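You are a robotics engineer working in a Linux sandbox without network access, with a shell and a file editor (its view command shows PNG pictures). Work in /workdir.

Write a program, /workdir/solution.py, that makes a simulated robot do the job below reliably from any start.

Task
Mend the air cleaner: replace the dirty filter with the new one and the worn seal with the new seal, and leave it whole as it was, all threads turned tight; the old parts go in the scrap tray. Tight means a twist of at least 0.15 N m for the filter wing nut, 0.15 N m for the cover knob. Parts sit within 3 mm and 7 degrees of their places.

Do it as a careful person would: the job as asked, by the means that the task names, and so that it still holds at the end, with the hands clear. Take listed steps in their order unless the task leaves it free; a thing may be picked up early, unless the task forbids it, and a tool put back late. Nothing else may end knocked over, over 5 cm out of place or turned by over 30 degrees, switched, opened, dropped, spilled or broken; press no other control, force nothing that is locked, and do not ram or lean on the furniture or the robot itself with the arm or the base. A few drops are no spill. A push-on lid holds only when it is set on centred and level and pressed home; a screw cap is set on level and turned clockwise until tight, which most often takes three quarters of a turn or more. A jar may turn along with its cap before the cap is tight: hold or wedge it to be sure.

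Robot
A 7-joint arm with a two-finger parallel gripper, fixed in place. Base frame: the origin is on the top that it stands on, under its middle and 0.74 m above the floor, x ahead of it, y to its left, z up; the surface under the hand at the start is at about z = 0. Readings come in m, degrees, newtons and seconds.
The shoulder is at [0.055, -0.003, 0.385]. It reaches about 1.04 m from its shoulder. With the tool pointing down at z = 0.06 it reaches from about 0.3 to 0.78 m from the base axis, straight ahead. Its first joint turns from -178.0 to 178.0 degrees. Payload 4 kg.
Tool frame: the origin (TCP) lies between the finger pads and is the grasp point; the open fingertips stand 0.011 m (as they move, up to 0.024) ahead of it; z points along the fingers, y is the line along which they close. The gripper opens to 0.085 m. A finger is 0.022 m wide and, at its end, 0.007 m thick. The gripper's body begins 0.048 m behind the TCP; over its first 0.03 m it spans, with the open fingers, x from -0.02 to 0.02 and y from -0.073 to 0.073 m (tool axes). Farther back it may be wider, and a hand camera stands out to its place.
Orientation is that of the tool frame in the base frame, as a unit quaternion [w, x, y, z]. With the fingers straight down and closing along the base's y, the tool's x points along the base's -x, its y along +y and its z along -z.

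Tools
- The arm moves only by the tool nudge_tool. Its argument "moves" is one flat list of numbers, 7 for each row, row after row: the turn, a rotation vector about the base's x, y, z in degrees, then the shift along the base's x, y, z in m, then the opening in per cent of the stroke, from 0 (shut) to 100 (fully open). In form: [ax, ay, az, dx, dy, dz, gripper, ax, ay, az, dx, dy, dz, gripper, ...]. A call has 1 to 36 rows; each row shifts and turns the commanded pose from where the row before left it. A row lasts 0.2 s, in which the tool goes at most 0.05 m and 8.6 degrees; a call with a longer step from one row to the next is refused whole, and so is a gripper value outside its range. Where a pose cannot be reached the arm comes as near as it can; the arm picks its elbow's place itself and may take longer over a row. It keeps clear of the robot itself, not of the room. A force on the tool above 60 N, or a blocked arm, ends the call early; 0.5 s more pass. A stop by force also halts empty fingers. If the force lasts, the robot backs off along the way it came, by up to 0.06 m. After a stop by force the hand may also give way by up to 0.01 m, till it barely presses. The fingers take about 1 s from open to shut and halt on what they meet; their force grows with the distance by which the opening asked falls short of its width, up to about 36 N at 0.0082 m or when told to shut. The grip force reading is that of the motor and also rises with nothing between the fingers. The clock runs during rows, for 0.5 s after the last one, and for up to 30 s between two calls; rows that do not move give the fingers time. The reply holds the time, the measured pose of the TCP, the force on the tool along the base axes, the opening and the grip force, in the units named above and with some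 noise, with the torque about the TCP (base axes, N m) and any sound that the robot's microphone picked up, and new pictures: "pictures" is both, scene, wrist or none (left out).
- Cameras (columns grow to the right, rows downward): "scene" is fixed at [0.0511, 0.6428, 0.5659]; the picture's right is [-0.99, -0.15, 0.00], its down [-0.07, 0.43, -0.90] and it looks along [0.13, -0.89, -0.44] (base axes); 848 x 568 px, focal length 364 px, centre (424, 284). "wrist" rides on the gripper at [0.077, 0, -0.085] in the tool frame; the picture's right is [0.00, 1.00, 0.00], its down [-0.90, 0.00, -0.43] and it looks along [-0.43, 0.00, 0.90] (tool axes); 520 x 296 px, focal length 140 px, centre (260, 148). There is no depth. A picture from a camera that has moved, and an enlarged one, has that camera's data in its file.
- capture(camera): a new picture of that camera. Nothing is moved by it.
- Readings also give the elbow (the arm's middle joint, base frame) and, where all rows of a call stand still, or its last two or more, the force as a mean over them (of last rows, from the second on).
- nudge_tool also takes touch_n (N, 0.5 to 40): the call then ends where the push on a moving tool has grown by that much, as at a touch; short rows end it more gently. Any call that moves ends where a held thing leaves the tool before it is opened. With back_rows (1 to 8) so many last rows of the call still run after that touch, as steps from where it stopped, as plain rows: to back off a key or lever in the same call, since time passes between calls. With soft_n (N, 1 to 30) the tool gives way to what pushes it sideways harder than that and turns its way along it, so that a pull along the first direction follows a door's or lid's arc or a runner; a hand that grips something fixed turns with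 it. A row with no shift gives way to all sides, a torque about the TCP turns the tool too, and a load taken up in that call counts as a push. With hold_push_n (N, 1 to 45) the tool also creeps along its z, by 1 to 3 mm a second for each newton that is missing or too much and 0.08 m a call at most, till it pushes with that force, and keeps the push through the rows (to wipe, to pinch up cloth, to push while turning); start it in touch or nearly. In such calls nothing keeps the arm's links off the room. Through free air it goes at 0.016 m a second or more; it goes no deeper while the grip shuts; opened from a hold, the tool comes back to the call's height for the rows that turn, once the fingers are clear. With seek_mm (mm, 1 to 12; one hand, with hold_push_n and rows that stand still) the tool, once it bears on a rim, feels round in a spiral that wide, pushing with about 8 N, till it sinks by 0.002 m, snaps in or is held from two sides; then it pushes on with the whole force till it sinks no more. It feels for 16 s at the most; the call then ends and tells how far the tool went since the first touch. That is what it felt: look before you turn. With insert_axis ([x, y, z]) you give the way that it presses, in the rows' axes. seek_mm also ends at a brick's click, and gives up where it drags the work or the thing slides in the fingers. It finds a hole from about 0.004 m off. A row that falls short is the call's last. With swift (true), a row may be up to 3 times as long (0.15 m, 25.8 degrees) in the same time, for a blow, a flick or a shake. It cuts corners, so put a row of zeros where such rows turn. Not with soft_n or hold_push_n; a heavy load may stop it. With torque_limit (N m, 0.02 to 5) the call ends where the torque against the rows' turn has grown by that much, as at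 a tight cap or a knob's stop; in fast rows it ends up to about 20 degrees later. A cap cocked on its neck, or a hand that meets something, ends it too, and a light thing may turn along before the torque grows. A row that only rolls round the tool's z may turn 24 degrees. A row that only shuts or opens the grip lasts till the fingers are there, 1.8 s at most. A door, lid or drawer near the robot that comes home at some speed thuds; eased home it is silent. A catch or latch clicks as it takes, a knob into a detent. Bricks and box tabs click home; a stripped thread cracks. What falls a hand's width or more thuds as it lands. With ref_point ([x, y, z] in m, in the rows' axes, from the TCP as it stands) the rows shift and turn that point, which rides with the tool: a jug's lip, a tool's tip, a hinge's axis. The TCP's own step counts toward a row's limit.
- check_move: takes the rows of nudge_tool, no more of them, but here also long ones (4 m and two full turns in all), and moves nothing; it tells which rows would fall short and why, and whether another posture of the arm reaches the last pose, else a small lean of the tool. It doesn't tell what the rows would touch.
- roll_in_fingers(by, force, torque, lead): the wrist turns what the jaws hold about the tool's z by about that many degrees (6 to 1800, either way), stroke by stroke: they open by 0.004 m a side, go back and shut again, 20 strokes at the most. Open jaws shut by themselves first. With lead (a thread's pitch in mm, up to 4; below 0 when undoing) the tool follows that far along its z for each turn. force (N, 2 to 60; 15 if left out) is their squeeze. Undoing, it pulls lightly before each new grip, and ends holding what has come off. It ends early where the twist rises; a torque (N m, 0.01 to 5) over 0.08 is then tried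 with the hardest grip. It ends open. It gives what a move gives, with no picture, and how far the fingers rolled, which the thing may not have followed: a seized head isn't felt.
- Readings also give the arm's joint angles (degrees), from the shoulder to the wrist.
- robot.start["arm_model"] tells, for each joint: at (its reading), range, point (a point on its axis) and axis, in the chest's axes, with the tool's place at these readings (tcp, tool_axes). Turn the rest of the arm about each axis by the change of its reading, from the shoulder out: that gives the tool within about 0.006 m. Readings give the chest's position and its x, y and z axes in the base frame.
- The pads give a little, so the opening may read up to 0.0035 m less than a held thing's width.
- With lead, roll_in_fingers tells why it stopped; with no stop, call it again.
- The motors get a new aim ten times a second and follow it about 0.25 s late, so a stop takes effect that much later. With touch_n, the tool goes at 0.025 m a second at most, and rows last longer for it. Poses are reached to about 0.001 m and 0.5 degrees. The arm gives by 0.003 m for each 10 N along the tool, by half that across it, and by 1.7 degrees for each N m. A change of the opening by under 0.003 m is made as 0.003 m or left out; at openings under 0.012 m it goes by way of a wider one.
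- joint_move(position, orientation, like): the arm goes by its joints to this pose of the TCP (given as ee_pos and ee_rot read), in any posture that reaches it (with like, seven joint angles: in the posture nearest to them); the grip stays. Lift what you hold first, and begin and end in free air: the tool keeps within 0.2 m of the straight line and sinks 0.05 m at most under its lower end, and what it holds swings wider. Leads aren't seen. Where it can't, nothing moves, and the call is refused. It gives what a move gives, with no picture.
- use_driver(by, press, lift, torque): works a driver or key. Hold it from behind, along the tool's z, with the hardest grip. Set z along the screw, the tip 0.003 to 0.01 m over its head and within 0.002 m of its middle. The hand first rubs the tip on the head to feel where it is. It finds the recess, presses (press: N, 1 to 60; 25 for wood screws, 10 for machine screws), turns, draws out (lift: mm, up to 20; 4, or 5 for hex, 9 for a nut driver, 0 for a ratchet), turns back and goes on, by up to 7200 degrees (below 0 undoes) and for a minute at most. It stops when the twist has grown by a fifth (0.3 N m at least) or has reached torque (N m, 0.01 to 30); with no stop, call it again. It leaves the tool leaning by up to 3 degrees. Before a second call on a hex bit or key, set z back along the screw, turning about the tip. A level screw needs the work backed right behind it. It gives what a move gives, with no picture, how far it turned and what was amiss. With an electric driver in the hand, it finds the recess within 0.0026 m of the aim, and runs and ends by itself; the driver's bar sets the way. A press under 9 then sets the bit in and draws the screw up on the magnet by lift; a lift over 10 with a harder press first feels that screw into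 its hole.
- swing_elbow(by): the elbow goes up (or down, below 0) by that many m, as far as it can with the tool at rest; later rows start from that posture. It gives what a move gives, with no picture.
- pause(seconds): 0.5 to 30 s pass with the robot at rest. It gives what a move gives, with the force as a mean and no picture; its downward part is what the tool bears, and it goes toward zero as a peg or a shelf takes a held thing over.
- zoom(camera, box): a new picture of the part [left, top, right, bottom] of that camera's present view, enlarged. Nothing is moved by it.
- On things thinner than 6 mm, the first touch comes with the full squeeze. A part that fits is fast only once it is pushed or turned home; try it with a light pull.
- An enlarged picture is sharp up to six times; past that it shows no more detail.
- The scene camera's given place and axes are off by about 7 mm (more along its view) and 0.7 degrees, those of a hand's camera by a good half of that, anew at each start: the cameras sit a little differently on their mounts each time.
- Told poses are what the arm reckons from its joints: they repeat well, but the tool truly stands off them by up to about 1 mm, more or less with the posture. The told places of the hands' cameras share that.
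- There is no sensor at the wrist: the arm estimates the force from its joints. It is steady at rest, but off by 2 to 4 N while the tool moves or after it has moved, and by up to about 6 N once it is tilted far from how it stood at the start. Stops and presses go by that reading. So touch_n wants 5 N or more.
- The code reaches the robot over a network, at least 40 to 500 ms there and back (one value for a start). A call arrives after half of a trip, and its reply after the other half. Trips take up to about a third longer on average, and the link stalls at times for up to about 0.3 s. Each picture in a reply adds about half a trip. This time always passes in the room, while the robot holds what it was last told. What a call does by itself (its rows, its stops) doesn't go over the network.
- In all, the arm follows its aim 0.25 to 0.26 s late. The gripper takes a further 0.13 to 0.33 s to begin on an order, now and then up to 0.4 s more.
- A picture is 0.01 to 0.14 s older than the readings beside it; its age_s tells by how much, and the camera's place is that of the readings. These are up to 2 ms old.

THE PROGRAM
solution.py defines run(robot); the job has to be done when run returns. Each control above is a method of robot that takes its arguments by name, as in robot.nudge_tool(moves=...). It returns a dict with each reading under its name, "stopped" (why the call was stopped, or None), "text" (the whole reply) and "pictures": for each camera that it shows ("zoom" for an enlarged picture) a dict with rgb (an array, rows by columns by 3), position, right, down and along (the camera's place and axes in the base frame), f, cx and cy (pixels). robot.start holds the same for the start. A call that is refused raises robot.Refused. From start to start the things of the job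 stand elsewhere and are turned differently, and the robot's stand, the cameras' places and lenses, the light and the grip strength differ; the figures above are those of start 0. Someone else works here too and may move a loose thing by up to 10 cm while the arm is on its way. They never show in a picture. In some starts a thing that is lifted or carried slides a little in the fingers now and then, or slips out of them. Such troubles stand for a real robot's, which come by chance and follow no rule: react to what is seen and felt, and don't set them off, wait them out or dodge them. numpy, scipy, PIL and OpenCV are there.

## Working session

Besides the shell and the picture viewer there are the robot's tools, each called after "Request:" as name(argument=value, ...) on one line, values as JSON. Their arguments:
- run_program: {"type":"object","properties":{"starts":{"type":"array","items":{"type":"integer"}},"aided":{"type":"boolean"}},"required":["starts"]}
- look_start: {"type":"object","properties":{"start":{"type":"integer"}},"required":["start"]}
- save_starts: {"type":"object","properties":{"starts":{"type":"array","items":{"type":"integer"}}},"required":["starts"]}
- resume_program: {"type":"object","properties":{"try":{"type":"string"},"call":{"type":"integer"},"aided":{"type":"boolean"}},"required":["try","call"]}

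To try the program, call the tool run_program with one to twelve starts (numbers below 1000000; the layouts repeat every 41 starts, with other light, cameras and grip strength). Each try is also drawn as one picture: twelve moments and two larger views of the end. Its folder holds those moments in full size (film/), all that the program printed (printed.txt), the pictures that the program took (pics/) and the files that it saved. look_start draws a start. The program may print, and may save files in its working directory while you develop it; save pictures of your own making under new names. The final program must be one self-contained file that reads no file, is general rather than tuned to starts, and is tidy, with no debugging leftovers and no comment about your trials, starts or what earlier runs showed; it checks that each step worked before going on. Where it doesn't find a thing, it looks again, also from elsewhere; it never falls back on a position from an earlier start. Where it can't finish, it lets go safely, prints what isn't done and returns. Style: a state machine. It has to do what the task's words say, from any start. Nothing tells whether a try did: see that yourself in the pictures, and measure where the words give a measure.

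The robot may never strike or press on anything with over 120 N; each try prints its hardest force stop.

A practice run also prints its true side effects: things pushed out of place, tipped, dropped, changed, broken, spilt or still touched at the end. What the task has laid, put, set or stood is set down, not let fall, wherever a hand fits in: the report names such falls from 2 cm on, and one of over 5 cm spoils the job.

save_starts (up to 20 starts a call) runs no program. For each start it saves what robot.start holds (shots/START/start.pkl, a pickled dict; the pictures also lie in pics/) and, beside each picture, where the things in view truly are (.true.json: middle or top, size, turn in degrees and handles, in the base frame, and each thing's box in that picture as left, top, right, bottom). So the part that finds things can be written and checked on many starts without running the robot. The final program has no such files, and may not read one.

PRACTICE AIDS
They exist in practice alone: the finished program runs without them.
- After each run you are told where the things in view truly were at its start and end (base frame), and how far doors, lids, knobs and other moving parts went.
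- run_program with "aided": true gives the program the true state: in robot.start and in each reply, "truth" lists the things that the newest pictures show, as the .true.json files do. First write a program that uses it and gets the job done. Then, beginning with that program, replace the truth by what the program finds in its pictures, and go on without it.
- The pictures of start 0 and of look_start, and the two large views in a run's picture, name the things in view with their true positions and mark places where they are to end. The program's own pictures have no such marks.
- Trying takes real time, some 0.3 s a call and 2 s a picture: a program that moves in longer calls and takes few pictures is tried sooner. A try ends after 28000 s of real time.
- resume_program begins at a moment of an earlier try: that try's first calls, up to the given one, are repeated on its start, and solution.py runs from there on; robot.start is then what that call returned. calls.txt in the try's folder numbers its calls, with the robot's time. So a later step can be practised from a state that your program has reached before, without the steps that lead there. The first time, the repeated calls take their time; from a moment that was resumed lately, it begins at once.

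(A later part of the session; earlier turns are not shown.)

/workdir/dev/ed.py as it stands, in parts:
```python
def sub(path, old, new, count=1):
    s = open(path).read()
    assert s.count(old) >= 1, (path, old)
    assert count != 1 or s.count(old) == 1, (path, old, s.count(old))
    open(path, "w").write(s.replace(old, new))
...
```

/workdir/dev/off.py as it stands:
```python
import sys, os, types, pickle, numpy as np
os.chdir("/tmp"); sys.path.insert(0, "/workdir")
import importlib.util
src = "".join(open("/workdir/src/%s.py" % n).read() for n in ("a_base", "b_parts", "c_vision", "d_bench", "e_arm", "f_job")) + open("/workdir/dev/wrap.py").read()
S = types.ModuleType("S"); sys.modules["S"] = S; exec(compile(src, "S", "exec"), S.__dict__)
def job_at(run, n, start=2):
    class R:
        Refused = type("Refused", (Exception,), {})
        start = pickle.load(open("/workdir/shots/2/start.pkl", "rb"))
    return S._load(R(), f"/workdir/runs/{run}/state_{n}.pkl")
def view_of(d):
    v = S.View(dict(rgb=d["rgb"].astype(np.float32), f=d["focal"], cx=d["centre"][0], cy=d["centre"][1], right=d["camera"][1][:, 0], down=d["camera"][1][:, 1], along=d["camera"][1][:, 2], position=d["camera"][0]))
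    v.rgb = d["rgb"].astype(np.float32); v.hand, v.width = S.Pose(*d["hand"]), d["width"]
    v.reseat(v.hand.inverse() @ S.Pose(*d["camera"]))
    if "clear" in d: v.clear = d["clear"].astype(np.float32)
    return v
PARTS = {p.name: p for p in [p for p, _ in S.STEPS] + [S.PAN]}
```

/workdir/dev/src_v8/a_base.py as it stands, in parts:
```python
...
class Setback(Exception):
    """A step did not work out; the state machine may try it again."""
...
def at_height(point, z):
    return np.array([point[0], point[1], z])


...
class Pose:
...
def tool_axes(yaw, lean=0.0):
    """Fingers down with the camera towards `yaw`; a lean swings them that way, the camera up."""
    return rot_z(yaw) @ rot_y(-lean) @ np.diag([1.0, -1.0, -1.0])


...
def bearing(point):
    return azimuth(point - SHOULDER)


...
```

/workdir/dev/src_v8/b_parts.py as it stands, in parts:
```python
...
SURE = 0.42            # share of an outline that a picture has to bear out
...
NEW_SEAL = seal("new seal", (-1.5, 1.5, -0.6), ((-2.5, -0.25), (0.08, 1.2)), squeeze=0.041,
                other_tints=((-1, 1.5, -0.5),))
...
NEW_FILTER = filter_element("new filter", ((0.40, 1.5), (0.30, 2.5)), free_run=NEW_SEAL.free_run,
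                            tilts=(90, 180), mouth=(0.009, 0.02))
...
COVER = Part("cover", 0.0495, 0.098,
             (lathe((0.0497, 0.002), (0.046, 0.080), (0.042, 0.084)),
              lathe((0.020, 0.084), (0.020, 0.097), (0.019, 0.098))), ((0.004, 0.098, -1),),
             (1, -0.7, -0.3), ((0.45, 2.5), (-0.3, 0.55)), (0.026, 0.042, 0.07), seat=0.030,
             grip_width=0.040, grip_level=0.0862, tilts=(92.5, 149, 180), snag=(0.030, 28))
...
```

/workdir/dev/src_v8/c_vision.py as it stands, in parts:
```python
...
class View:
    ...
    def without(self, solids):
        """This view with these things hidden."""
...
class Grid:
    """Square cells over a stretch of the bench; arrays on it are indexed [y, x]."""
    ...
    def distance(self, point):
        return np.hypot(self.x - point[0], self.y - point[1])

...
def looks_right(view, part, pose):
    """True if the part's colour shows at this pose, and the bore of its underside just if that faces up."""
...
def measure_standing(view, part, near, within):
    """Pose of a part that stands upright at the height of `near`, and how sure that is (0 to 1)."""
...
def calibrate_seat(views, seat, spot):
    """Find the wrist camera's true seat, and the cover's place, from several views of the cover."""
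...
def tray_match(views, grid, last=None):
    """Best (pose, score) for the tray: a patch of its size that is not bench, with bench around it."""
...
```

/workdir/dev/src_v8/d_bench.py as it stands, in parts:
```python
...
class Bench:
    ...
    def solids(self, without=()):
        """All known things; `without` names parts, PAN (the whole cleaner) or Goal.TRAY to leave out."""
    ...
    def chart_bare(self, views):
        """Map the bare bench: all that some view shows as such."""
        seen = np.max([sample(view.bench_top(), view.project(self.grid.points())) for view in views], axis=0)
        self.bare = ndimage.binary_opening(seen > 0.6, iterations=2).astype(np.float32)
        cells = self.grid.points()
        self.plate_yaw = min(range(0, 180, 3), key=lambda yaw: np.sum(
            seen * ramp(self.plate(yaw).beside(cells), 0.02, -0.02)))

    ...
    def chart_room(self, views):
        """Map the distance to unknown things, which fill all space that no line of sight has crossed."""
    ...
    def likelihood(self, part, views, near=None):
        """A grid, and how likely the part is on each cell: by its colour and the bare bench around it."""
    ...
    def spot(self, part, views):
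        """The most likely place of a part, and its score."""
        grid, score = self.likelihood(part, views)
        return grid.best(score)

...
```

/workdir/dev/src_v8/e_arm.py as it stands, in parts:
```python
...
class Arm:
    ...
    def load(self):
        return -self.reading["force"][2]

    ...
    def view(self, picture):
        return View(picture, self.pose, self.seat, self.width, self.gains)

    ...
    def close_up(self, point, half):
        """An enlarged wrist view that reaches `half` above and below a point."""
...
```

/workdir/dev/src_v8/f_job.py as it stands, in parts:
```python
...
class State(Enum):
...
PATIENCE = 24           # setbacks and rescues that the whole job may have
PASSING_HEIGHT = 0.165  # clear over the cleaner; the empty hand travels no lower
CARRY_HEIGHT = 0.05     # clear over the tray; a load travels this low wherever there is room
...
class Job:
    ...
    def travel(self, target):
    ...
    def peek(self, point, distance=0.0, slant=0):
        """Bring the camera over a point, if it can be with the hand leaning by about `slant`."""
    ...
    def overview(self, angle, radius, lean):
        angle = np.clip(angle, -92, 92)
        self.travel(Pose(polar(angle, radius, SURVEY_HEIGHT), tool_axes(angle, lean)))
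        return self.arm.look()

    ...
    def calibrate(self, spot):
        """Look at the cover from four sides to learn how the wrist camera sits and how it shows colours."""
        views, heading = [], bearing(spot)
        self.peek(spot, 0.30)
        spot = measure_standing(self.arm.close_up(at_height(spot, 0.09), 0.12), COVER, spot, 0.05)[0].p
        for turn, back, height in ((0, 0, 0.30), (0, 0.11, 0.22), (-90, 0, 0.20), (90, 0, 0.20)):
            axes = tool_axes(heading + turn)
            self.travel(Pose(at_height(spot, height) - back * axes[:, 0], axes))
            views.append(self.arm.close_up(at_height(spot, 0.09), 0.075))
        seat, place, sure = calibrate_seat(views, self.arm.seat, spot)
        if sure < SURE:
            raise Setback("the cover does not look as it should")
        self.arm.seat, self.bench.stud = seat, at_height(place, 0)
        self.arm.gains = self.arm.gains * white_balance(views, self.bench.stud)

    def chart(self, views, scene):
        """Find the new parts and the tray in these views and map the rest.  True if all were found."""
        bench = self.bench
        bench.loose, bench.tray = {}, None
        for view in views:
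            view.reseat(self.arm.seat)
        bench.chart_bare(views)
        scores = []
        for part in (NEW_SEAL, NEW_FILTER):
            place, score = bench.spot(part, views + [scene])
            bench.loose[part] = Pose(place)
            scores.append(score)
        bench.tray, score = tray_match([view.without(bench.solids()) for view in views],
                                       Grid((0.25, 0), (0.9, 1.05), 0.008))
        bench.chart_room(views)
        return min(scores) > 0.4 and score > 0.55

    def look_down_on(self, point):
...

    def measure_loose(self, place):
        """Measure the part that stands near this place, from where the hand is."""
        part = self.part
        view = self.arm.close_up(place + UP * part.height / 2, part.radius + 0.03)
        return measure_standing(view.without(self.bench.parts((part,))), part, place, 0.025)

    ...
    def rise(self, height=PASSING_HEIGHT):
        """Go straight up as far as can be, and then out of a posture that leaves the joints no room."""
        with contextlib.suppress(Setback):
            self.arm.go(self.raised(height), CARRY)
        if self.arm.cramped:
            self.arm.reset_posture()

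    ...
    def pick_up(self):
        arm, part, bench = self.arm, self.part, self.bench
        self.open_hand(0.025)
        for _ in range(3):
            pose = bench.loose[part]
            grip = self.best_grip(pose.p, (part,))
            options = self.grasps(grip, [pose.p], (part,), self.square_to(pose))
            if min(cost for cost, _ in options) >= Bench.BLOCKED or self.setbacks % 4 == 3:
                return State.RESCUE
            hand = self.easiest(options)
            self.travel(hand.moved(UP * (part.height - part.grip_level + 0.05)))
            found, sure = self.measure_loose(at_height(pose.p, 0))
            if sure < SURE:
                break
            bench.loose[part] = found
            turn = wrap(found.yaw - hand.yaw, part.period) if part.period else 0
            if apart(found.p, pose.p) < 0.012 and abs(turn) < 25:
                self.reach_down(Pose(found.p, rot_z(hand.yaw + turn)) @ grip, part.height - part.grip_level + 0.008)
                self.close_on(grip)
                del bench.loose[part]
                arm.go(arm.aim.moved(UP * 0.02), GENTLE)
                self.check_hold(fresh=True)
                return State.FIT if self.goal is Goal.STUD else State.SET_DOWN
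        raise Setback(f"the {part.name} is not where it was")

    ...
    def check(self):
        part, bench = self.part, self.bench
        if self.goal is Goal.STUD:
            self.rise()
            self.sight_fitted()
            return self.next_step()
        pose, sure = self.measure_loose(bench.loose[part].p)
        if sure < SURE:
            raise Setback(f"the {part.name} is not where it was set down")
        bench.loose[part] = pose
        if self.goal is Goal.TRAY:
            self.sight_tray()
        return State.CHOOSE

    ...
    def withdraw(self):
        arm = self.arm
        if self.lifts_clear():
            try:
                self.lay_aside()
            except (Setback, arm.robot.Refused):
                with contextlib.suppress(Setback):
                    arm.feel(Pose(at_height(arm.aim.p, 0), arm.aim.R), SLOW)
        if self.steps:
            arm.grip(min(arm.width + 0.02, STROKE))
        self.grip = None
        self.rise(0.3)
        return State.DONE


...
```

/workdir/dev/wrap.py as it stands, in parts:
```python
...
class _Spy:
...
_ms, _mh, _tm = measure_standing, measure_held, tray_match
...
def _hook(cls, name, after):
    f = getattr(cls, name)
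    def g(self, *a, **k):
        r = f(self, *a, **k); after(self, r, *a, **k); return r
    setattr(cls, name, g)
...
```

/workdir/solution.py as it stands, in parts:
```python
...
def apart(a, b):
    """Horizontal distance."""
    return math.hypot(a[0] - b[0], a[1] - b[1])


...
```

View /workdir/view/d.jpg

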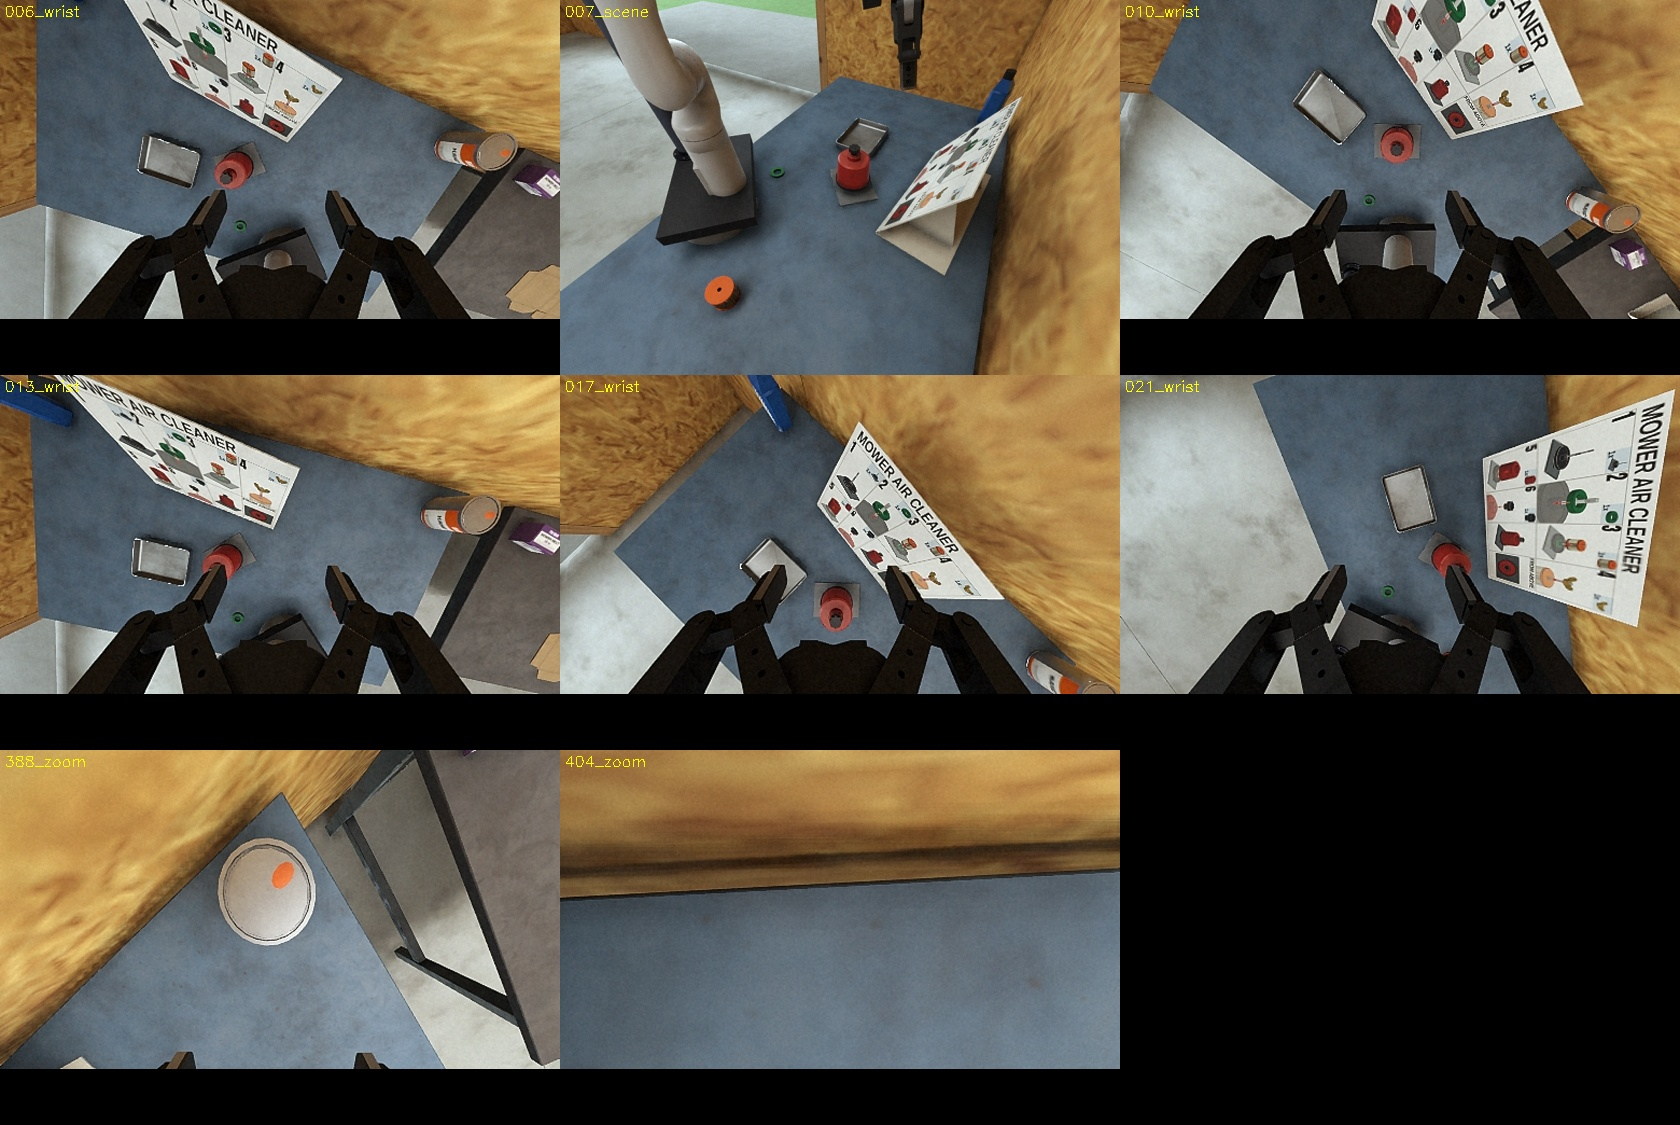

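```bash
cd /workdir && python - <<'EOF'
import glob,re,numpy as np
rows={}
for f in sorted(glob.glob('runs/0[4-6]*/log.txt')):
    L=open(f).read().split('STATE choose')[0]
    last={}
    for m in re.finditer(r'M spot (cover|new seal|new filter) \[(\S+) (\S+)\] (\S+) \[(\S+) (\S+)\] (\S+) \[(\S+) (\S+)\] (\S+) TRUE (.*)',L):
        last[m.group(1)]=m
    for k,m in last.items():
        c=[(float(m.group(i)),float(m.group(i+1)),float(m.group(i+2))) for i in (2,5,8)]
        far=[x[2] for x in c[1:] if np.hypot(x[0]-c[0][0],x[1]-c[0][1])>100]
        t=eval(m.group(11)); err=np.hypot(t[0]*1e3-c[0][0],t[1]*1e3-c[0][1]) if t else np.nan
        rows.setdefault(k,[]).append((c[0][2],max(far+[0]),err,f.split('/')[1]))
for k,v in rows.items():
    a=np.array([x[:3] for x in v]); print(k,len(v),'best min/5%',a[:,0].min(),np.percentile(a[:,0],5),'false max/95%',a[:,1].max(),np.percentile(a[:,1],95),'err max',np.nanmax(a[:,2]),np.nanpercentile(a[:,2],95))
    print('  tightest',[(x[3],x[0],x[1],round(x[2])) if x[2]==x[2] else x for x in sorted(v,key=lambda x:x[0]-x[1])[:6]])
EOF
cat dev/ed.py
```

```text
cover 78 best min/5% 0.86 0.89 false max/95% 0.48 0.46 err max 32.43223704896103 8.719325113485162
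  tightest [('063_start250', 0.95, 0.47, 1), ('045_start4', 0.97, 0.48, 7), ('063_start253', 0.99, 0.48, 1), ('042_start12', 0.99, 0.46, 6), ('045_start40', 0.98, 0.44, 6), ('046_start89', 1.0, 0.46, 1)]
new seal 78 best min/5% 0.91 0.92 false max/95% 0.36 0.31299999999999983 err max 5.17397332811058 3.5580143689891237
  tightest [('040_start6', 0.92, 0.35, 1), ('040_start25', 0.96, 0.36, 5), ('042_start6', 0.92, 0.31, 1), ('054_start232', 0.96, 0.33, 1), ('048_start222', 0.97, 0.33, 1), ('048_start223', 0.91, 0.27, 2)]
new filter 78 best min/5% 0.5 0.7385 false max/95% 0.63 0.46 err max 10.012492197250381 8.221525542946196
  tightest [('048_start200', 0.5, 0.43, 5), ('042_start36', 0.54, 0.29, 8), ('040_start36', 0.73, 0.43, 10), ('040_start25', 0.71, 0.39, 7), ('046_start89', 0.96, 0.63, 5), ('054_start228', 0.96, 0.51, 5)]
def sub(path, old, new, count=1):
    s = open(path).read()
    assert s.count(old) >= 1, (path, old)
    assert count != 1 or s.count(old) == 1, (path, old, s.count(old))
    open(path, "w").write(s.replace(old, new))
A, P, V, B, R, J = ("/workdir/src/%s.py" % n for n in ("a_base", "b_parts", "c_vision", "d_bench", "e_arm", "f_job"))
```

```bash
cd /workdir/dev && cat > p26.py <<'EOF'
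from ed import *
sub(J, '''        spot = measure_standing(self.arm.close_up(at_height(spot, 0.09), 0.12), COVER, spot, 0.05)[0].p
        for turn, back, height in ((0, 0, 0.30), (0, 0.11, 0.22), (-90, 0, 0.20), (90, 0, 0.20)):
            axes = tool_axes(heading + turn)
            self.travel(Pose(at_height(spot, height) - back * axes[:, 0], axes))
            views.append(self.arm.close_up(at_height(spot, 0.09), 0.075))
        seat, place, sure = calibrate_seat(views, self.arm.seat, spot)
''', '''        cover, sure = measure_standing(self.arm.close_up(at_height(spot, 0.09), 0.12), COVER, spot, 0.05)
        if sure < SURE / 2:
            raise Setback("the air cleaner is not where it seemed to be")
        for turn, back, height in ((0, 0, OVERHEAD), (0, 0.11, 0.22), (-90, 0, 0.20), (90, 0, 0.20)):
            axes = tool_axes(heading + turn)
            self.travel(Pose(at_height(cover.p, height) - back * axes[:, 0], axes))
            views.append(self.arm.close_up(at_height(cover.p, 0.09), 0.075))
        self.rise(OVERHEAD)
        seat, place, sure = calibrate_seat(views, self.arm.seat, cover.p)
''')
sub(J, "self.peek(spot, 0.30)", "self.peek(spot, OVERHEAD)")
sub(J, "self.rise(0.3)", "self.rise(OVERHEAD)")
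sub(J, '''PASSING_HEIGHT = 0.165  #''', '''OVERHEAD = 0.30         # clear over all that stands on the bench
PASSING_HEIGHT = 0.165  #''')
sub(J, '''    def chart(self, views, scene):
''', '''    def single_out(self, part, views, scene):
        """Look closely, from high up, at the likely places of a new part.  True if it stands at one of them."""
        grid, score = self.bench.likelihood(part, views + [scene])
        for _ in range(3):
            place, best = grid.best(score)
            if best < 0.25:
                break
            views.append(self.overview(bearing(place), 0.45, 18))
            pose, sure = self.measure_loose(part, place)
            if sure > SURE:
                self.bench.loose[part] = pose
                return True
            score[grid.distance(place) < 2 * part.radius] = -1
        return False

    def chart(self, views, scene):
''')
sub(J, '''        scores = []
        for part in (NEW_SEAL, NEW_FILTER):
            place, score = bench.spot(part, views + [scene])
            bench.loose[part] = Pose(place)
            scores.append(score)
        bench.tray, score = tray_match([view.without(bench.solids()) for view in views],
                                       Grid((0.25, 0), (0.9, 1.05), 0.008))
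        bench.chart_room(views)
        return min(scores) > 0.4 and score > 0.55
''', '''        if not all(self.single_out(part, views, scene) for part in (NEW_SEAL, NEW_FILTER)):
            return False
        bench.chart_bare(views)
        tray, score = tray_match([view.without(bench.solids()) for view in views], Grid((0.25, 0), (0.9, 1.05), 0.008))
        if score < 0.55:
            return False
        bench.tray = tray
        bench.chart_room(views)
        return True
''')
sub(J, '''    def measure_loose(self, place):
        """Measure the part that stands near this place, from where the hand is."""
        part = self.part
''', '''    def measure_loose(self, part, place):
        """Measure a part that stands near this place, from where the hand is."""
''')
sub(J, "self.measure_loose(at_height(pose.p, 0))", "self.measure_loose(part, at_height(pose.p, 0))")
sub(J, "self.measure_loose(bench.loose[part].p)", "self.measure_loose(part, bench.loose[part].p)")
EOF
python p26.py && cd .. && grep -h "STATE survey" -A22 runs/06[34]*/log.txt | grep "M cover" | awk '{for(i=1;i<=NF;i++) if($i=="sure") printf "%s ", $(i+1)}'; echo; for f in runs/0[45]*/log.txt; do grep -m1 "M cover" $f; done | awk '{for(i=1;i<=NF;i++) if($i=="sure") print $(i+1)}' | sort -n | head -5 | tr '\n' ' '; awk 'length>120' src/*.py
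```

```text
0.09 0.46 0.67 0.12 0.45 0.14 0.86 0.84 0.74 0.28 0.22 0.02 0.75 0.31 0.33 0.73 0.83 0.58 
0.00 0.00 0.00 0.00 0.00 
```

```bash
cd /workdir && grep -l "SETBACK survey" runs/0[3-6]*/log.txt; python - <<'EOF'
import glob,re,numpy as np
v=[]
for f in sorted(glob.glob('runs/0[4-6]*/log.txt')):
    L=open(f).read().split('STATE choose')[0]
    t=re.findall(r'M tray .* score (\S+)',L)
    if t: v.append((float(t[-1]),len(t),f.split('/')[1]))
print(sorted(v)[:6], sum(x[1]>1 for x in v), len(v))
EOF
cat > dev/t_c1.py <<'EOF'
import sys; sys.path.insert(0,'/workdir/dev')
from off import *
import glob,re
out=[]
for r in sorted(glob.glob('/workdir/runs/0[56]*')):
    fs=sorted(glob.glob(r+'/stand_*.pkl'),key=lambda f:int(f.split('_')[-2]))
    if not fs: continue
    d=pickle.load(open(fs[0],'rb'))
    if d['part']!='cover' or d['within']!=0.05: continue
    v=view_of(d); pose,sure=S._ms(v,S.COVER,d['near'],0.05)
    t=d['truth']; e=np.hypot(*(np.array(t['centre'])-pose.p)[:2])*1e3 if t else -1
    e0=np.hypot(*(np.array(t['centre'])-d['near'])[:2])*1e3 if t else -1
    out.append('%s %.2f %d e%.0f/%.0f'%(r[-12:].split('start')[-1],sure,S.looks_right(v,S.COVER,pose),e,e0))
print(' | '.join(out))
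EOF
python dev/t_c1.py
```

```text
runs/040_start25/log.txt
runs/040_start36/log.txt
[(0.87, 1, '045_start29'), (0.92, 1, '063_start254'), (0.93, 1, '040_start8'), (0.93, 1, '042_start8'), (0.93, 1, '054_start232'), (0.93, 1, '054_start234')] 0 78
224 0.34 1 e3/6 | 226 0.42 1 e6/4 | 228 0.33 1 e4/3 | 230 0.56 1 e3/6 | 232 0.65 1 e3/4 | 234 0.83 1 e5/3 | 305 0.48 1 e1/2 | 246 0.20 1 e8/10 | 247 0.45 1 e4/3 | 248 0.70 1 e2/2 | 249 0.15 1 e2/5 | 250 0.50 1 e5/1 | 251 0.03 1 e2/1 | 253 0.87 1 e4/1 | 254 0.81 1 e2/7 | 255 0.77 1 e4/8 | 256 0.28 1 e8/6 | 249 0.29 1 e1/5 | 251 0.01 1 e2/1 | 255 0.72 1 e4/8 | 256 0.32 1 e8/6 | 257 0.38 1 e5/1 | 258 0.76 1 e4/6 | 259 0.87 1 e2/3 | 260 0.55 1 e3/3
```

```bash
cd /workdir/dev && cat > p27.py <<'EOF'
from ed import *
sub(J, '''        cover, sure = measure_standing(self.arm.close_up(at_height(spot, 0.09), 0.12), COVER, spot, 0.05)
        if sure < SURE / 2:
''', '''        view = self.arm.close_up(at_height(spot, 0.09), 0.12)
        cover = measure_standing(view, COVER, spot, 0.05)[0]
        if not looks_right(view, COVER, cover):
''')
EOF
python p27.py && cd .. && cat > dev/only_survey.py <<'EOF'
def _stop(self):
    b = self.bench; T = _S["truth"]
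    print(*["%s e%.0f" % (p.name[4], apart(q.p, T[p.name]["centre"]) * 1e3) for p, q in b.loose.items()], *_SURES, "t%.0f" % _S["t"])
    self.steps.clear(); return State.DONE
Job.choose = _stop
_SURES = []
_hook(Job, "measure_loose", lambda s, r, part, place: _SURES.append("%s%.2f" % (part.name[4], r[1])))
def run(robot):
    job = _S["job"] = Job(_Spy(robot)); job.run()
EOF
./build.sh dev && cat dev/only_survey.py >> solution.py && sed -n '/def calibrate(self/,/def look_down_on/p' src/f_job.py && sed -n '/def survey/,/def choose/p' src/f_job.py
```

```text
2231 solution.py
    def calibrate(self, spot):
        """Look at the cover from four sides to learn how the wrist camera sits and how it shows colours."""
        views, heading = [], bearing(spot)
        self.peek(spot, OVERHEAD)
        view = self.arm.close_up(at_height(spot, 0.09), 0.12)
        cover = measure_standing(view, COVER, spot, 0.05)[0]
        if not looks_right(view, COVER, cover):
            raise Setback("the air cleaner is not where it seemed to be")
        for turn, back, height in ((0, 0, OVERHEAD), (0, 0.11, 0.22), (-90, 0, 0.20), (90, 0, 0.20)):
            axes = tool_axes(heading + turn)
            self.travel(Pose(at_height(cover.p, height) - back * axes[:, 0], axes))
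            views.append(self.arm.close_up(at_height(cover.p, 0.09), 0.075))
        self.rise(OVERHEAD)
        seat, place, sure = calibrate_seat(views, self.arm.seat, cover.p)
        if sure < SURE:
            raise Setback("the cover does not look as it should")
        self.arm.seat, self.bench.stud = seat, at_height(place, 0)
        self.arm.gains = self.arm.gains * white_balance(views, self.bench.stud)

    def single_out(self, part, views, scene):
        """Look closely, from high up, at the likely places of a new part.  True if it stands at one of them."""
        grid, score = self.bench.likelihood(part, views + [scene])
        for _ in range(3):
            place, best = grid.best(score)
            if best < 0.25:
                break
            views.append(self.overview(bearing(place), 0.45, 18))
            pose, sure = self.measure_loose(part, place)
            if sure > SURE:
                self.bench.loose[part] = pose
                return True
            score[grid.distance(place) < 2 * part.radius] = -1
        return False

    def chart(self, views, scene):
        """Find the new parts and the tray in these views and map the rest.  True if all were found."""
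        bench = self.bench
        bench.loose, bench.tray = {}, None
        for view in views:
            view.reseat(self.arm.seat)
        bench.chart_bare(views)
        if not all(self.single_out(part, views, scene) for part in (NEW_SEAL, NEW_FILTER)):
            return False
        bench.chart_bare(views)
        tray, score = tray_match([view.without(bench.solids()) for view in views], Grid((0.25, 0), (0.9, 1.05), 0.008))
        if score < 0.55:
            return False
        bench.tray = tray
        bench.chart_room(views)
        return True

    def look_down_on(self, point):
    def survey(self):
        arm, bench = self.arm, self.bench
        arm.grip(STROKE)
        arm.go(Pose(polar(np.clip(bearing(arm.aim.p), -90, 90), 0.45, SURVEY_HEIGHT), arm.aim.R), FAST)
        views = self.sweep() if self.setbacks else [self.overview(bearing(arm.aim.p), 0.4, 12)]
        scene = arm.look_from_scene()
        views += self.look_round(bench.spot(COVER, views + [scene])[0])
        spot, score = bench.spot(COVER, views)
        if score < 0.5:
            raise Setback("the air cleaner is not to be found")
        bench.stud = spot
        self.calibrate(at_height(spot, COVER.seat))
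        if not self.chart(views, scene) and not self.chart(views + self.sweep(), arm.look_from_scene()):
            raise Setback("the new parts and the tray are not all to be found")
        return State.CHOOSE

    def choose(self):
```

Request:
run_program(starts=[323,200,36,25,89,228,249,256,317,313,260,259], aided=true)

```text
start 323: the program ran to its end; ended at 101 s after 51 calls; force stops 0; side effects: none; picture: runs/066_start323/film.png
truly, at the start (base frame, m): air cleaner base middle [0.407, -0.005, 0.069], turned -93.0 degrees; new seal middle [0.181, 0.11, 0.005], turned 82.0 degrees; new filter middle [0.031, -0.257, 0.024], turned -75.0 degrees; air cleaner cover middle [0.407, -0.005, 0.079], turned -93.0 degrees; cover knob middle [0.407, -0.005, 0.139], turned -93.0 degrees; scrap tray top [0.516, 0.205, 0.004], turned -135.0 degrees; air cleaner leaflet middle [0.636, -0.144, 0.133], turned -143.0 degrees
truly, at the end (base frame, m): air cleaner base middle [0.407, -0.005, 0.069], turned -93.0 degrees; new seal middle [0.181, 0.11, 0.005], turned 82.0 degrees; new filter middle [0.031, -0.257, 0.024], turned -75.0 degrees; air cleaner cover middle [0.407, -0.005, 0.079], turned -93.0 degrees; cover knob middle [0.407, -0.005, 0.139], turned -93.0 degrees; scrap tray top [0.516, 0.205, 0.004], turned -135.0 degrees
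s e0 f e0 s0.87 f0.00 f0.00 f0.93 t99
The air cleaner is mended.

start 200: the program ran to its end; ended at 72 s after 46 calls; force stops 0; side effects: none; picture: runs/066_start200/film.png
truly, at the start (base frame, m): air cleaner base middle [0.407, -0.005, 0.069], turned -93.0 degrees; new seal middle [0.181, 0.11, 0.005], turned 82.0 degrees; new filter middle [0.031, -0.257, 0.024], turned -75.0 degrees; air cleaner cover middle [0.407, -0.005, 0.079], turned -93.0 degrees; cover knob middle [0.407, -0.005, 0.139], turned -93.0 degrees; scrap tray top [0.516, 0.205, 0.004], turned -135.0 degrees; air cleaner leaflet middle [0.636, -0.144, 0.133], turned -143.0 degrees
truly, at the end (base frame, m): air cleaner base middle [0.407, -0.005, 0.069], turned -93.0 degrees; new filter middle [0.031, -0.257, 0.024], turned -75.0 degrees; air cleaner cover middle [0.407, -0.005, 0.079], turned -93.0 degrees; cover knob middle [0.407, -0.005, 0.139], turned -93.0 degrees; scrap tray top [0.516, 0.205, 0.004], turned -135.0 degrees
s e3 f e2 s0.84 f0.82 t72
The air cleaner is mended.

start 36: the program ran to its end; ended at 65 s after 44 calls; force stops 0; side effects: none; picture: runs/066_start36/film.png
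truly, at the start (base frame, m): air cleaner base middle [0.407, -0.005, 0.069], turned -93.0 degrees; new seal middle [0.181, 0.11, 0.005], turned 82.0 degrees; new filter middle [0.031, -0.257, 0.024], turned -75.0 degrees; air cleaner cover middle [0.407, -0.005, 0.079], turned -93.0 degrees; cover knob middle [0.407, -0.005, 0.139], turned -93.0 degrees; scrap tray top [0.516, 0.205, 0.004], turned -135.0 degrees; scrap tray middle [0.516, 0.205, 0.015], turned -135.0 degrees
truly, at the end (base frame, m): air cleaner base middle [0.407, -0.005, 0.069], turned -93.0 degrees; new seal middle [0.181, 0.11, 0.005], turned 82.0 degrees; new filter middle [0.031, -0.257, 0.024], turned -75.0 degrees; air cleaner cover middle [0.407, -0.005, 0.079], turned -93.0 degrees; cover knob middle [0.407, -0.005, 0.139], turned -93.0 degrees; scrap tray top [0.516, 0.205, 0.004], turned -135.0 degrees
s e1 f e2 s0.91 f0.89 t65
The air cleaner is mended.

start 25: the program ran to its end; ended at 58 s after 74 calls; force stops 0; side effects: none; picture: runs/066_start25/film.png
truly, at the start (base frame, m): air cleaner base middle [0.163, 0.548, 0.069], turned -87.0 degrees; new seal middle [0.194, 0.193, 0.005], turned -7.0 degrees; new filter middle [0.297, 0.427, 0.024], turned -178.0 degrees; air cleaner cover middle [0.163, 0.548, 0.079], turned -87.0 degrees; cover knob middle [0.163, 0.548, 0.139], turned -87.0 degrees; scrap tray top [0.22, 0.81, 0.004], turned -90.0 degrees
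truly, at the end (base frame, m): air cleaner base middle [0.163, 0.548, 0.069], turned -87.0 degrees; new seal middle [0.194, 0.193, 0.005], turned -7.0 degrees; new filter middle [0.297, 0.427, 0.024], turned -178.0 degrees; air cleaner cover middle [0.163, 0.548, 0.079], turned -87.0 degrees; cover knob middle [0.163, 0.548, 0.139], turned -87.0 degrees; scrap tray top [0.22, 0.81, 0.004], turned -90.0 degrees
SETBACK t2 #2 survey knob - r 1: the arm was blocked (arm near the robot
SETBACK t4 #5 survey knob - r 1: the arm was blocked (arm near the robot
SETBACK t6 #8 survey knob - r 1: the arm was blocked (arm near the robot
SETBACK t9 #11 survey knob - r 1: the arm was blocked (arm near the robot
SETBACK t11 #14 survey knob - r 1: the arm was blocked (arm near the robot
SETBACK t14 #17 survey knob - r 1: the arm was blocked (arm near the robot
SETBACK t16 #20 survey knob - r 1: the arm was blocked (arm near the robot
SETBACK t18 #23 survey knob - r 1: the arm was blocked (arm near the robot
SETBACK t20 #26 survey knob - r 1: the arm was blocked (arm near the robot
SETBACK t23 #29 survey knob - r 1: the arm was blocked (arm near the robot
SETBACK t25 #32 survey knob - r 1: the arm was blocked (arm near the robot
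SETBACK t27 #35 survey knob - r 1: the arm was blocked (arm near the robot
SETBACK t30 #38 survey knob - r 1: the arm was blocked (arm near the robot
SETBACK t32 #41 survey knob - r 1: the arm was blocked (arm near the robot
SETBACK t34 #44 survey knob - r 1: the arm was blocked (arm near the robot
SETBACK t37 #47 survey knob - r 1: the arm was blocked (arm near the robot
SETBACK t39 #50 survey knob - r 1: the arm was blocked (arm near the robot
SETBACK t42 #53 survey knob - r 1: the arm was blocked (arm near the robot
SETBACK t44 #56 survey knob - r 1: the arm was blocked (arm near the robot
SETBACK t46 #59 survey knob - r 1: the arm was blocked (arm near the robot
SETBACK t49 #62 survey knob - r 1: the arm was blocked (arm near the robot
SETBACK t51 #65 survey knob - r 1: the arm was blocked (arm near the robot
SETBACK t53 #68 survey knob - r 1: the arm was blocked (arm near the robot
SETBACK t56 #71 survey knob - r 1: the arm was blocked (arm near the robot
Not done: the knob is not set aside.
Not done: the cover is not set aside.
Not done: the wing nut is not set aside.
Not done: the dirty filter is not put in the scrap tray.
Not done: the worn seal is not put in the scrap tray.
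Not done: the new seal is not fitted.
Not done: the new filter is not fitted.
Not done: the wing nut is not fitted.
Not done: the cover is not fitted.
Not done: the knob is not fitted.
Stopped by: stopped in row 1: the arm was blocked (arm near the robot's body); the commanded pose is now the measured one

start 89: the program ran to its end; ended at 67 s after 46 calls; force stops 0; side effects: none; picture: runs/066_start89/film.png
truly, at the start (base frame, m): air cleaner base middle [0.382, -0.326, 0.069], turned 30.0 degrees; new seal middle [0.744, -0.432, 0.005], turned -164.0 degrees; new filter middle [0.664, -0.375, 0.024], turned -146.0 degrees; air cleaner cover middle [0.382, -0.326, 0.079], turned 30.0 degrees; cover knob middle [0.382, -0.326, 0.139], turned 30.0 degrees; scrap tray top [0.396, -0.085, 0.004], turned -45.0 degrees
truly, at the end (base frame, m): air cleaner base middle [0.382, -0.326, 0.069], turned 30.0 degrees; new seal middle [0.744, -0.432, 0.005], turned -164.0 degrees; new filter middle [0.664, -0.375, 0.024], turned -146.0 degrees; air cleaner cover middle [0.382, -0.326, 0.079], turned 30.0 degrees; cover knob middle [0.382, -0.326, 0.139], turned 30.0 degrees; scrap tray top [0.396, -0.085, 0.004], turned -45.0 degrees; scrap tray middle [0.396, -0.085, 0.015], turned -45.0 degrees
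s e2 f e1 s0.90 f0.80 t66
The air cleaner is mended.

start 228: the program ran to its end; ended at 55 s after 42 calls; force stops 0; side effects: none; picture: runs/066_start228/film.png
truly, at the start (base frame, m): air cleaner base middle [0.186, -0.471, 0.069], turned -104.0 degrees; new seal middle [0.178, -0.676, 0.005], turned 39.0 degrees; new filter middle [0.002, -0.682, 0.024], turned 126.0 degrees; air cleaner cover middle [0.186, -0.471, 0.079], turned -104.0 degrees; cover knob middle [0.186, -0.471, 0.139], turned -104.0 degrees; scrap tray top [0.22, -0.19, 0.004], turned -90.0 degrees
truly, at the end (base frame, m): air cleaner base middle [0.186, -0.471, 0.069], turned -104.0 degrees; new seal middle [0.178, -0.676, 0.005], turned 39.0 degrees; new filter middle [0.002, -0.682, 0.024], turned 126.0 degrees; air cleaner cover middle [0.186, -0.471, 0.079], turned -104.0 degrees; cover knob middle [0.186, -0.471, 0.139], turned -104.0 degrees; scrap tray top [0.22, -0.19, 0.004], turned -90.0 degrees
s e1 f e1 s0.88 f0.86 t55
The air cleaner is mended.

start 249: the program ran to its end; ended at 57 s after 42 calls; force stops 0; side effects: none; picture: runs/066_start249/film.png
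truly, at the start (base frame, m): air cleaner base middle [0.133, 0.45, 0.069], turned 68.0 degrees; new seal middle [0.262, 0.546, 0.005], turned 151.0 degrees; new filter middle [0.367, 0.345, 0.024], turned -76.0 degrees; air cleaner cover middle [0.133, 0.45, 0.079], turned 68.0 degrees; cover knob middle [0.133, 0.45, 0.139], turned 68.0 degrees; scrap tray top [0.014, 0.255, 0.004], turned 45.0 degrees
truly, at the end (base frame, m): air cleaner base middle [0.133, 0.45, 0.069], turned 68.0 degrees; new seal middle [0.262, 0.546, 0.005], turned 151.0 degrees; new filter middle [0.367, 0.345, 0.024], turned -76.0 degrees; air cleaner cover middle [0.133, 0.45, 0.079], turned 68.0 degrees; cover knob middle [0.133, 0.45, 0.139], turned 68.0 degrees; scrap tray top [0.014, 0.255, 0.004], turned 45.0 degrees
s e1 f e0 s0.92 f0.81 t57
The air cleaner is mended.

start 256: the program ran to its end; ended at 68 s after 43 calls; force stops 0; side effects: none; picture: runs/066_start256/film.png
truly, at the start (base frame, m): air cleaner base middle [0.562, -0.238, 0.069], turned -8.0 degrees; new seal middle [0.65, -0.402, 0.005], turned 178.0 degrees; new filter middle [0.603, -0.53, 0.024], turned 92.0 degrees; air cleaner cover middle [0.562, -0.238, 0.079], turned -8.0 degrees; cover knob middle [0.562, -0.238, 0.139], turned -8.0 degrees; scrap tray top [0.325, -0.085, 0.004], turned -45.0 degrees; air cleaner leaflet middle [0.69, -0.014, 0.133], turned -42.0 degrees; scrap tray middle [0.325, -0.085, 0.015], turned -45.0 degrees
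truly, at the end (base frame, m): air cleaner base middle [0.562, -0.238, 0.069], turned -8.0 degrees; new seal middle [0.65, -0.402, 0.005], turned 178.0 degrees; new filter middle [0.603, -0.53, 0.024], turned 92.0 degrees; air cleaner cover middle [0.562, -0.238, 0.079], turned -8.0 degrees; cover knob middle [0.562, -0.238, 0.139], turned -8.0 degrees; scrap tray top [0.325, -0.085, 0.004], turned -45.0 degrees
s e2 f e2 s0.93 f0.87 t67
The air cleaner is mended.

start 317: the program ran to its end; ended at 63 s after 42 calls; force stops 0; side effects: none; picture: runs/066_start317/film.png
truly, at the start (base frame, m): air cleaner base middle [0.324, 0.188, 0.069], turned -105.0 degrees; new seal middle [0.314, -0.068, 0.005], turned -76.0 degrees; new filter middle [0.241, -0.252, 0.024], turned 50.0 degrees; air cleaner cover middle [0.324, 0.188, 0.079], turned -105.0 degrees; cover knob middle [0.324, 0.188, 0.139], turned -105.0 degrees; scrap tray top [0.587, 0.276, 0.004], turned -135.0 degrees; scrap tray middle [0.587, 0.276, 0.015], turned -135.0 degrees; air cleaner leaflet middle [0.691, -0.024, 0.133], turned -154.0 degrees
truly, at the end (base frame, m): air cleaner base middle [0.324, 0.188, 0.069], turned -105.0 degrees; new seal middle [0.314, -0.068, 0.005], turned -76.0 degrees; new filter middle [0.241, -0.252, 0.024], turned 50.0 degrees; air cleaner cover middle [0.324, 0.188, 0.079], turned -105.0 degrees; cover knob middle [0.324, 0.188, 0.139], turned -105.0 degrees; scrap tray top [0.587, 0.276, 0.004], turned -135.0 degrees
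s e2 f e2 s0.77 f0.86 t62
The air cleaner is mended.

start 313: the program ran to its end; ended at 66 s after 47 calls; force stops 0; side effects: none; picture: runs/066_start313/film.png
truly, at the start (base frame, m): air cleaner base middle [0.533, -0.116, 0.069], turned 152.0 degrees; new seal middle [0.221, -0.39, 0.005], turned -141.0 degrees; new filter middle [0.429, -0.283, 0.024], turned -54.0 degrees; air cleaner cover middle [0.533, -0.116, 0.079], turned 152.0 degrees; cover knob middle [0.533, -0.116, 0.139], turned 152.0 degrees; scrap tray top [0.81, -0.22, 0.004], turned 180.0 degrees
truly, at the end (base frame, m): air cleaner base middle [0.533, -0.116, 0.069], turned 152.0 degrees; new seal middle [0.221, -0.39, 0.005], turned -141.0 degrees; new filter middle [0.429, -0.283, 0.024], turned -54.0 degrees; air cleaner cover middle [0.533, -0.116, 0.079], turned 152.0 degrees; cover knob middle [0.533, -0.116, 0.139], turned 152.0 degrees; scrap tray top [0.81, -0.22, 0.004], turned 180.0 degrees
s e1 f e0 s0.88 f0.80 t66
The air cleaner is mended.

start 260: the program ran to its end; ended at 59 s after 40 calls; force stops 0; side effects: none; picture: runs/066_start260/film.png
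truly, at the start (base frame, m): air cleaner base middle [0.208, 0.575, 0.069], turned -73.0 degrees; new seal middle [0.18, 0.264, 0.005], turned 163.0 degrees; new filter middle [0.321, 0.394, 0.024], turned -129.0 degrees; air cleaner cover middle [0.208, 0.575, 0.079], turned -73.0 degrees; cover knob middle [0.208, 0.575, 0.139], turned -73.0 degrees; scrap tray top [0.22, 0.81, 0.004], turned -90.0 degrees
truly, at the end (base frame, m): air cleaner base middle [0.208, 0.575, 0.069], turned -73.0 degrees; new seal middle [0.18, 0.264, 0.005], turned 163.0 degrees; new filter middle [0.321, 0.394, 0.024], turned -129.0 degrees; air cleaner cover middle [0.208, 0.575, 0.079], turned -73.0 degrees; cover knob middle [0.208, 0.575, 0.139], turned -73.0 degrees; scrap tray top [0.22, 0.81, 0.004], turned -90.0 degrees
s e1 f e1 s0.86 f0.76 t58
The air cleaner is mended.

start 259: the program ran to its end; ended at 64 s after 44 calls; force stops 0; side effects: none; picture: runs/066_start259/film.png
truly, at the start (base frame, m): air cleaner base middle [0.481, -0.261, 0.069], turned -44.0 degrees; new seal middle [0.758, -0.559, 0.005], turned -173.0 degrees; new filter middle [0.663, -0.318, 0.024], turned 69.0 degrees; air cleaner cover middle [0.481, -0.261, 0.079], turned -44.0 degrees; cover knob middle [0.481, -0.261, 0.139], turned -44.0 degrees; scrap tray top [0.361, -0.05, 0.004], turned -45.0 degrees; scrap tray middle [0.361, -0.05, 0.015], turned -45.0 degrees; air cleaner leaflet middle [0.799, -0.093, 0.133], turned -29.0 degrees
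truly, at the end (base frame, m): air cleaner base middle [0.481, -0.261, 0.069], turned -44.0 degrees; new seal middle [0.758, -0.559, 0.005], turned -173.0 degrees; new filter middle [0.663, -0.318, 0.024], turned 69.0 degrees; air cleaner cover middle [0.481, -0.261, 0.079], turned -44.0 degrees; cover knob middle [0.481, -0.261, 0.139], turned -44.0 degrees; scrap tray top [0.361, -0.05, 0.004], turned -45.0 degrees
s e3 f e2 s0.82 f0.89 t64
The air cleaner is mended.
```

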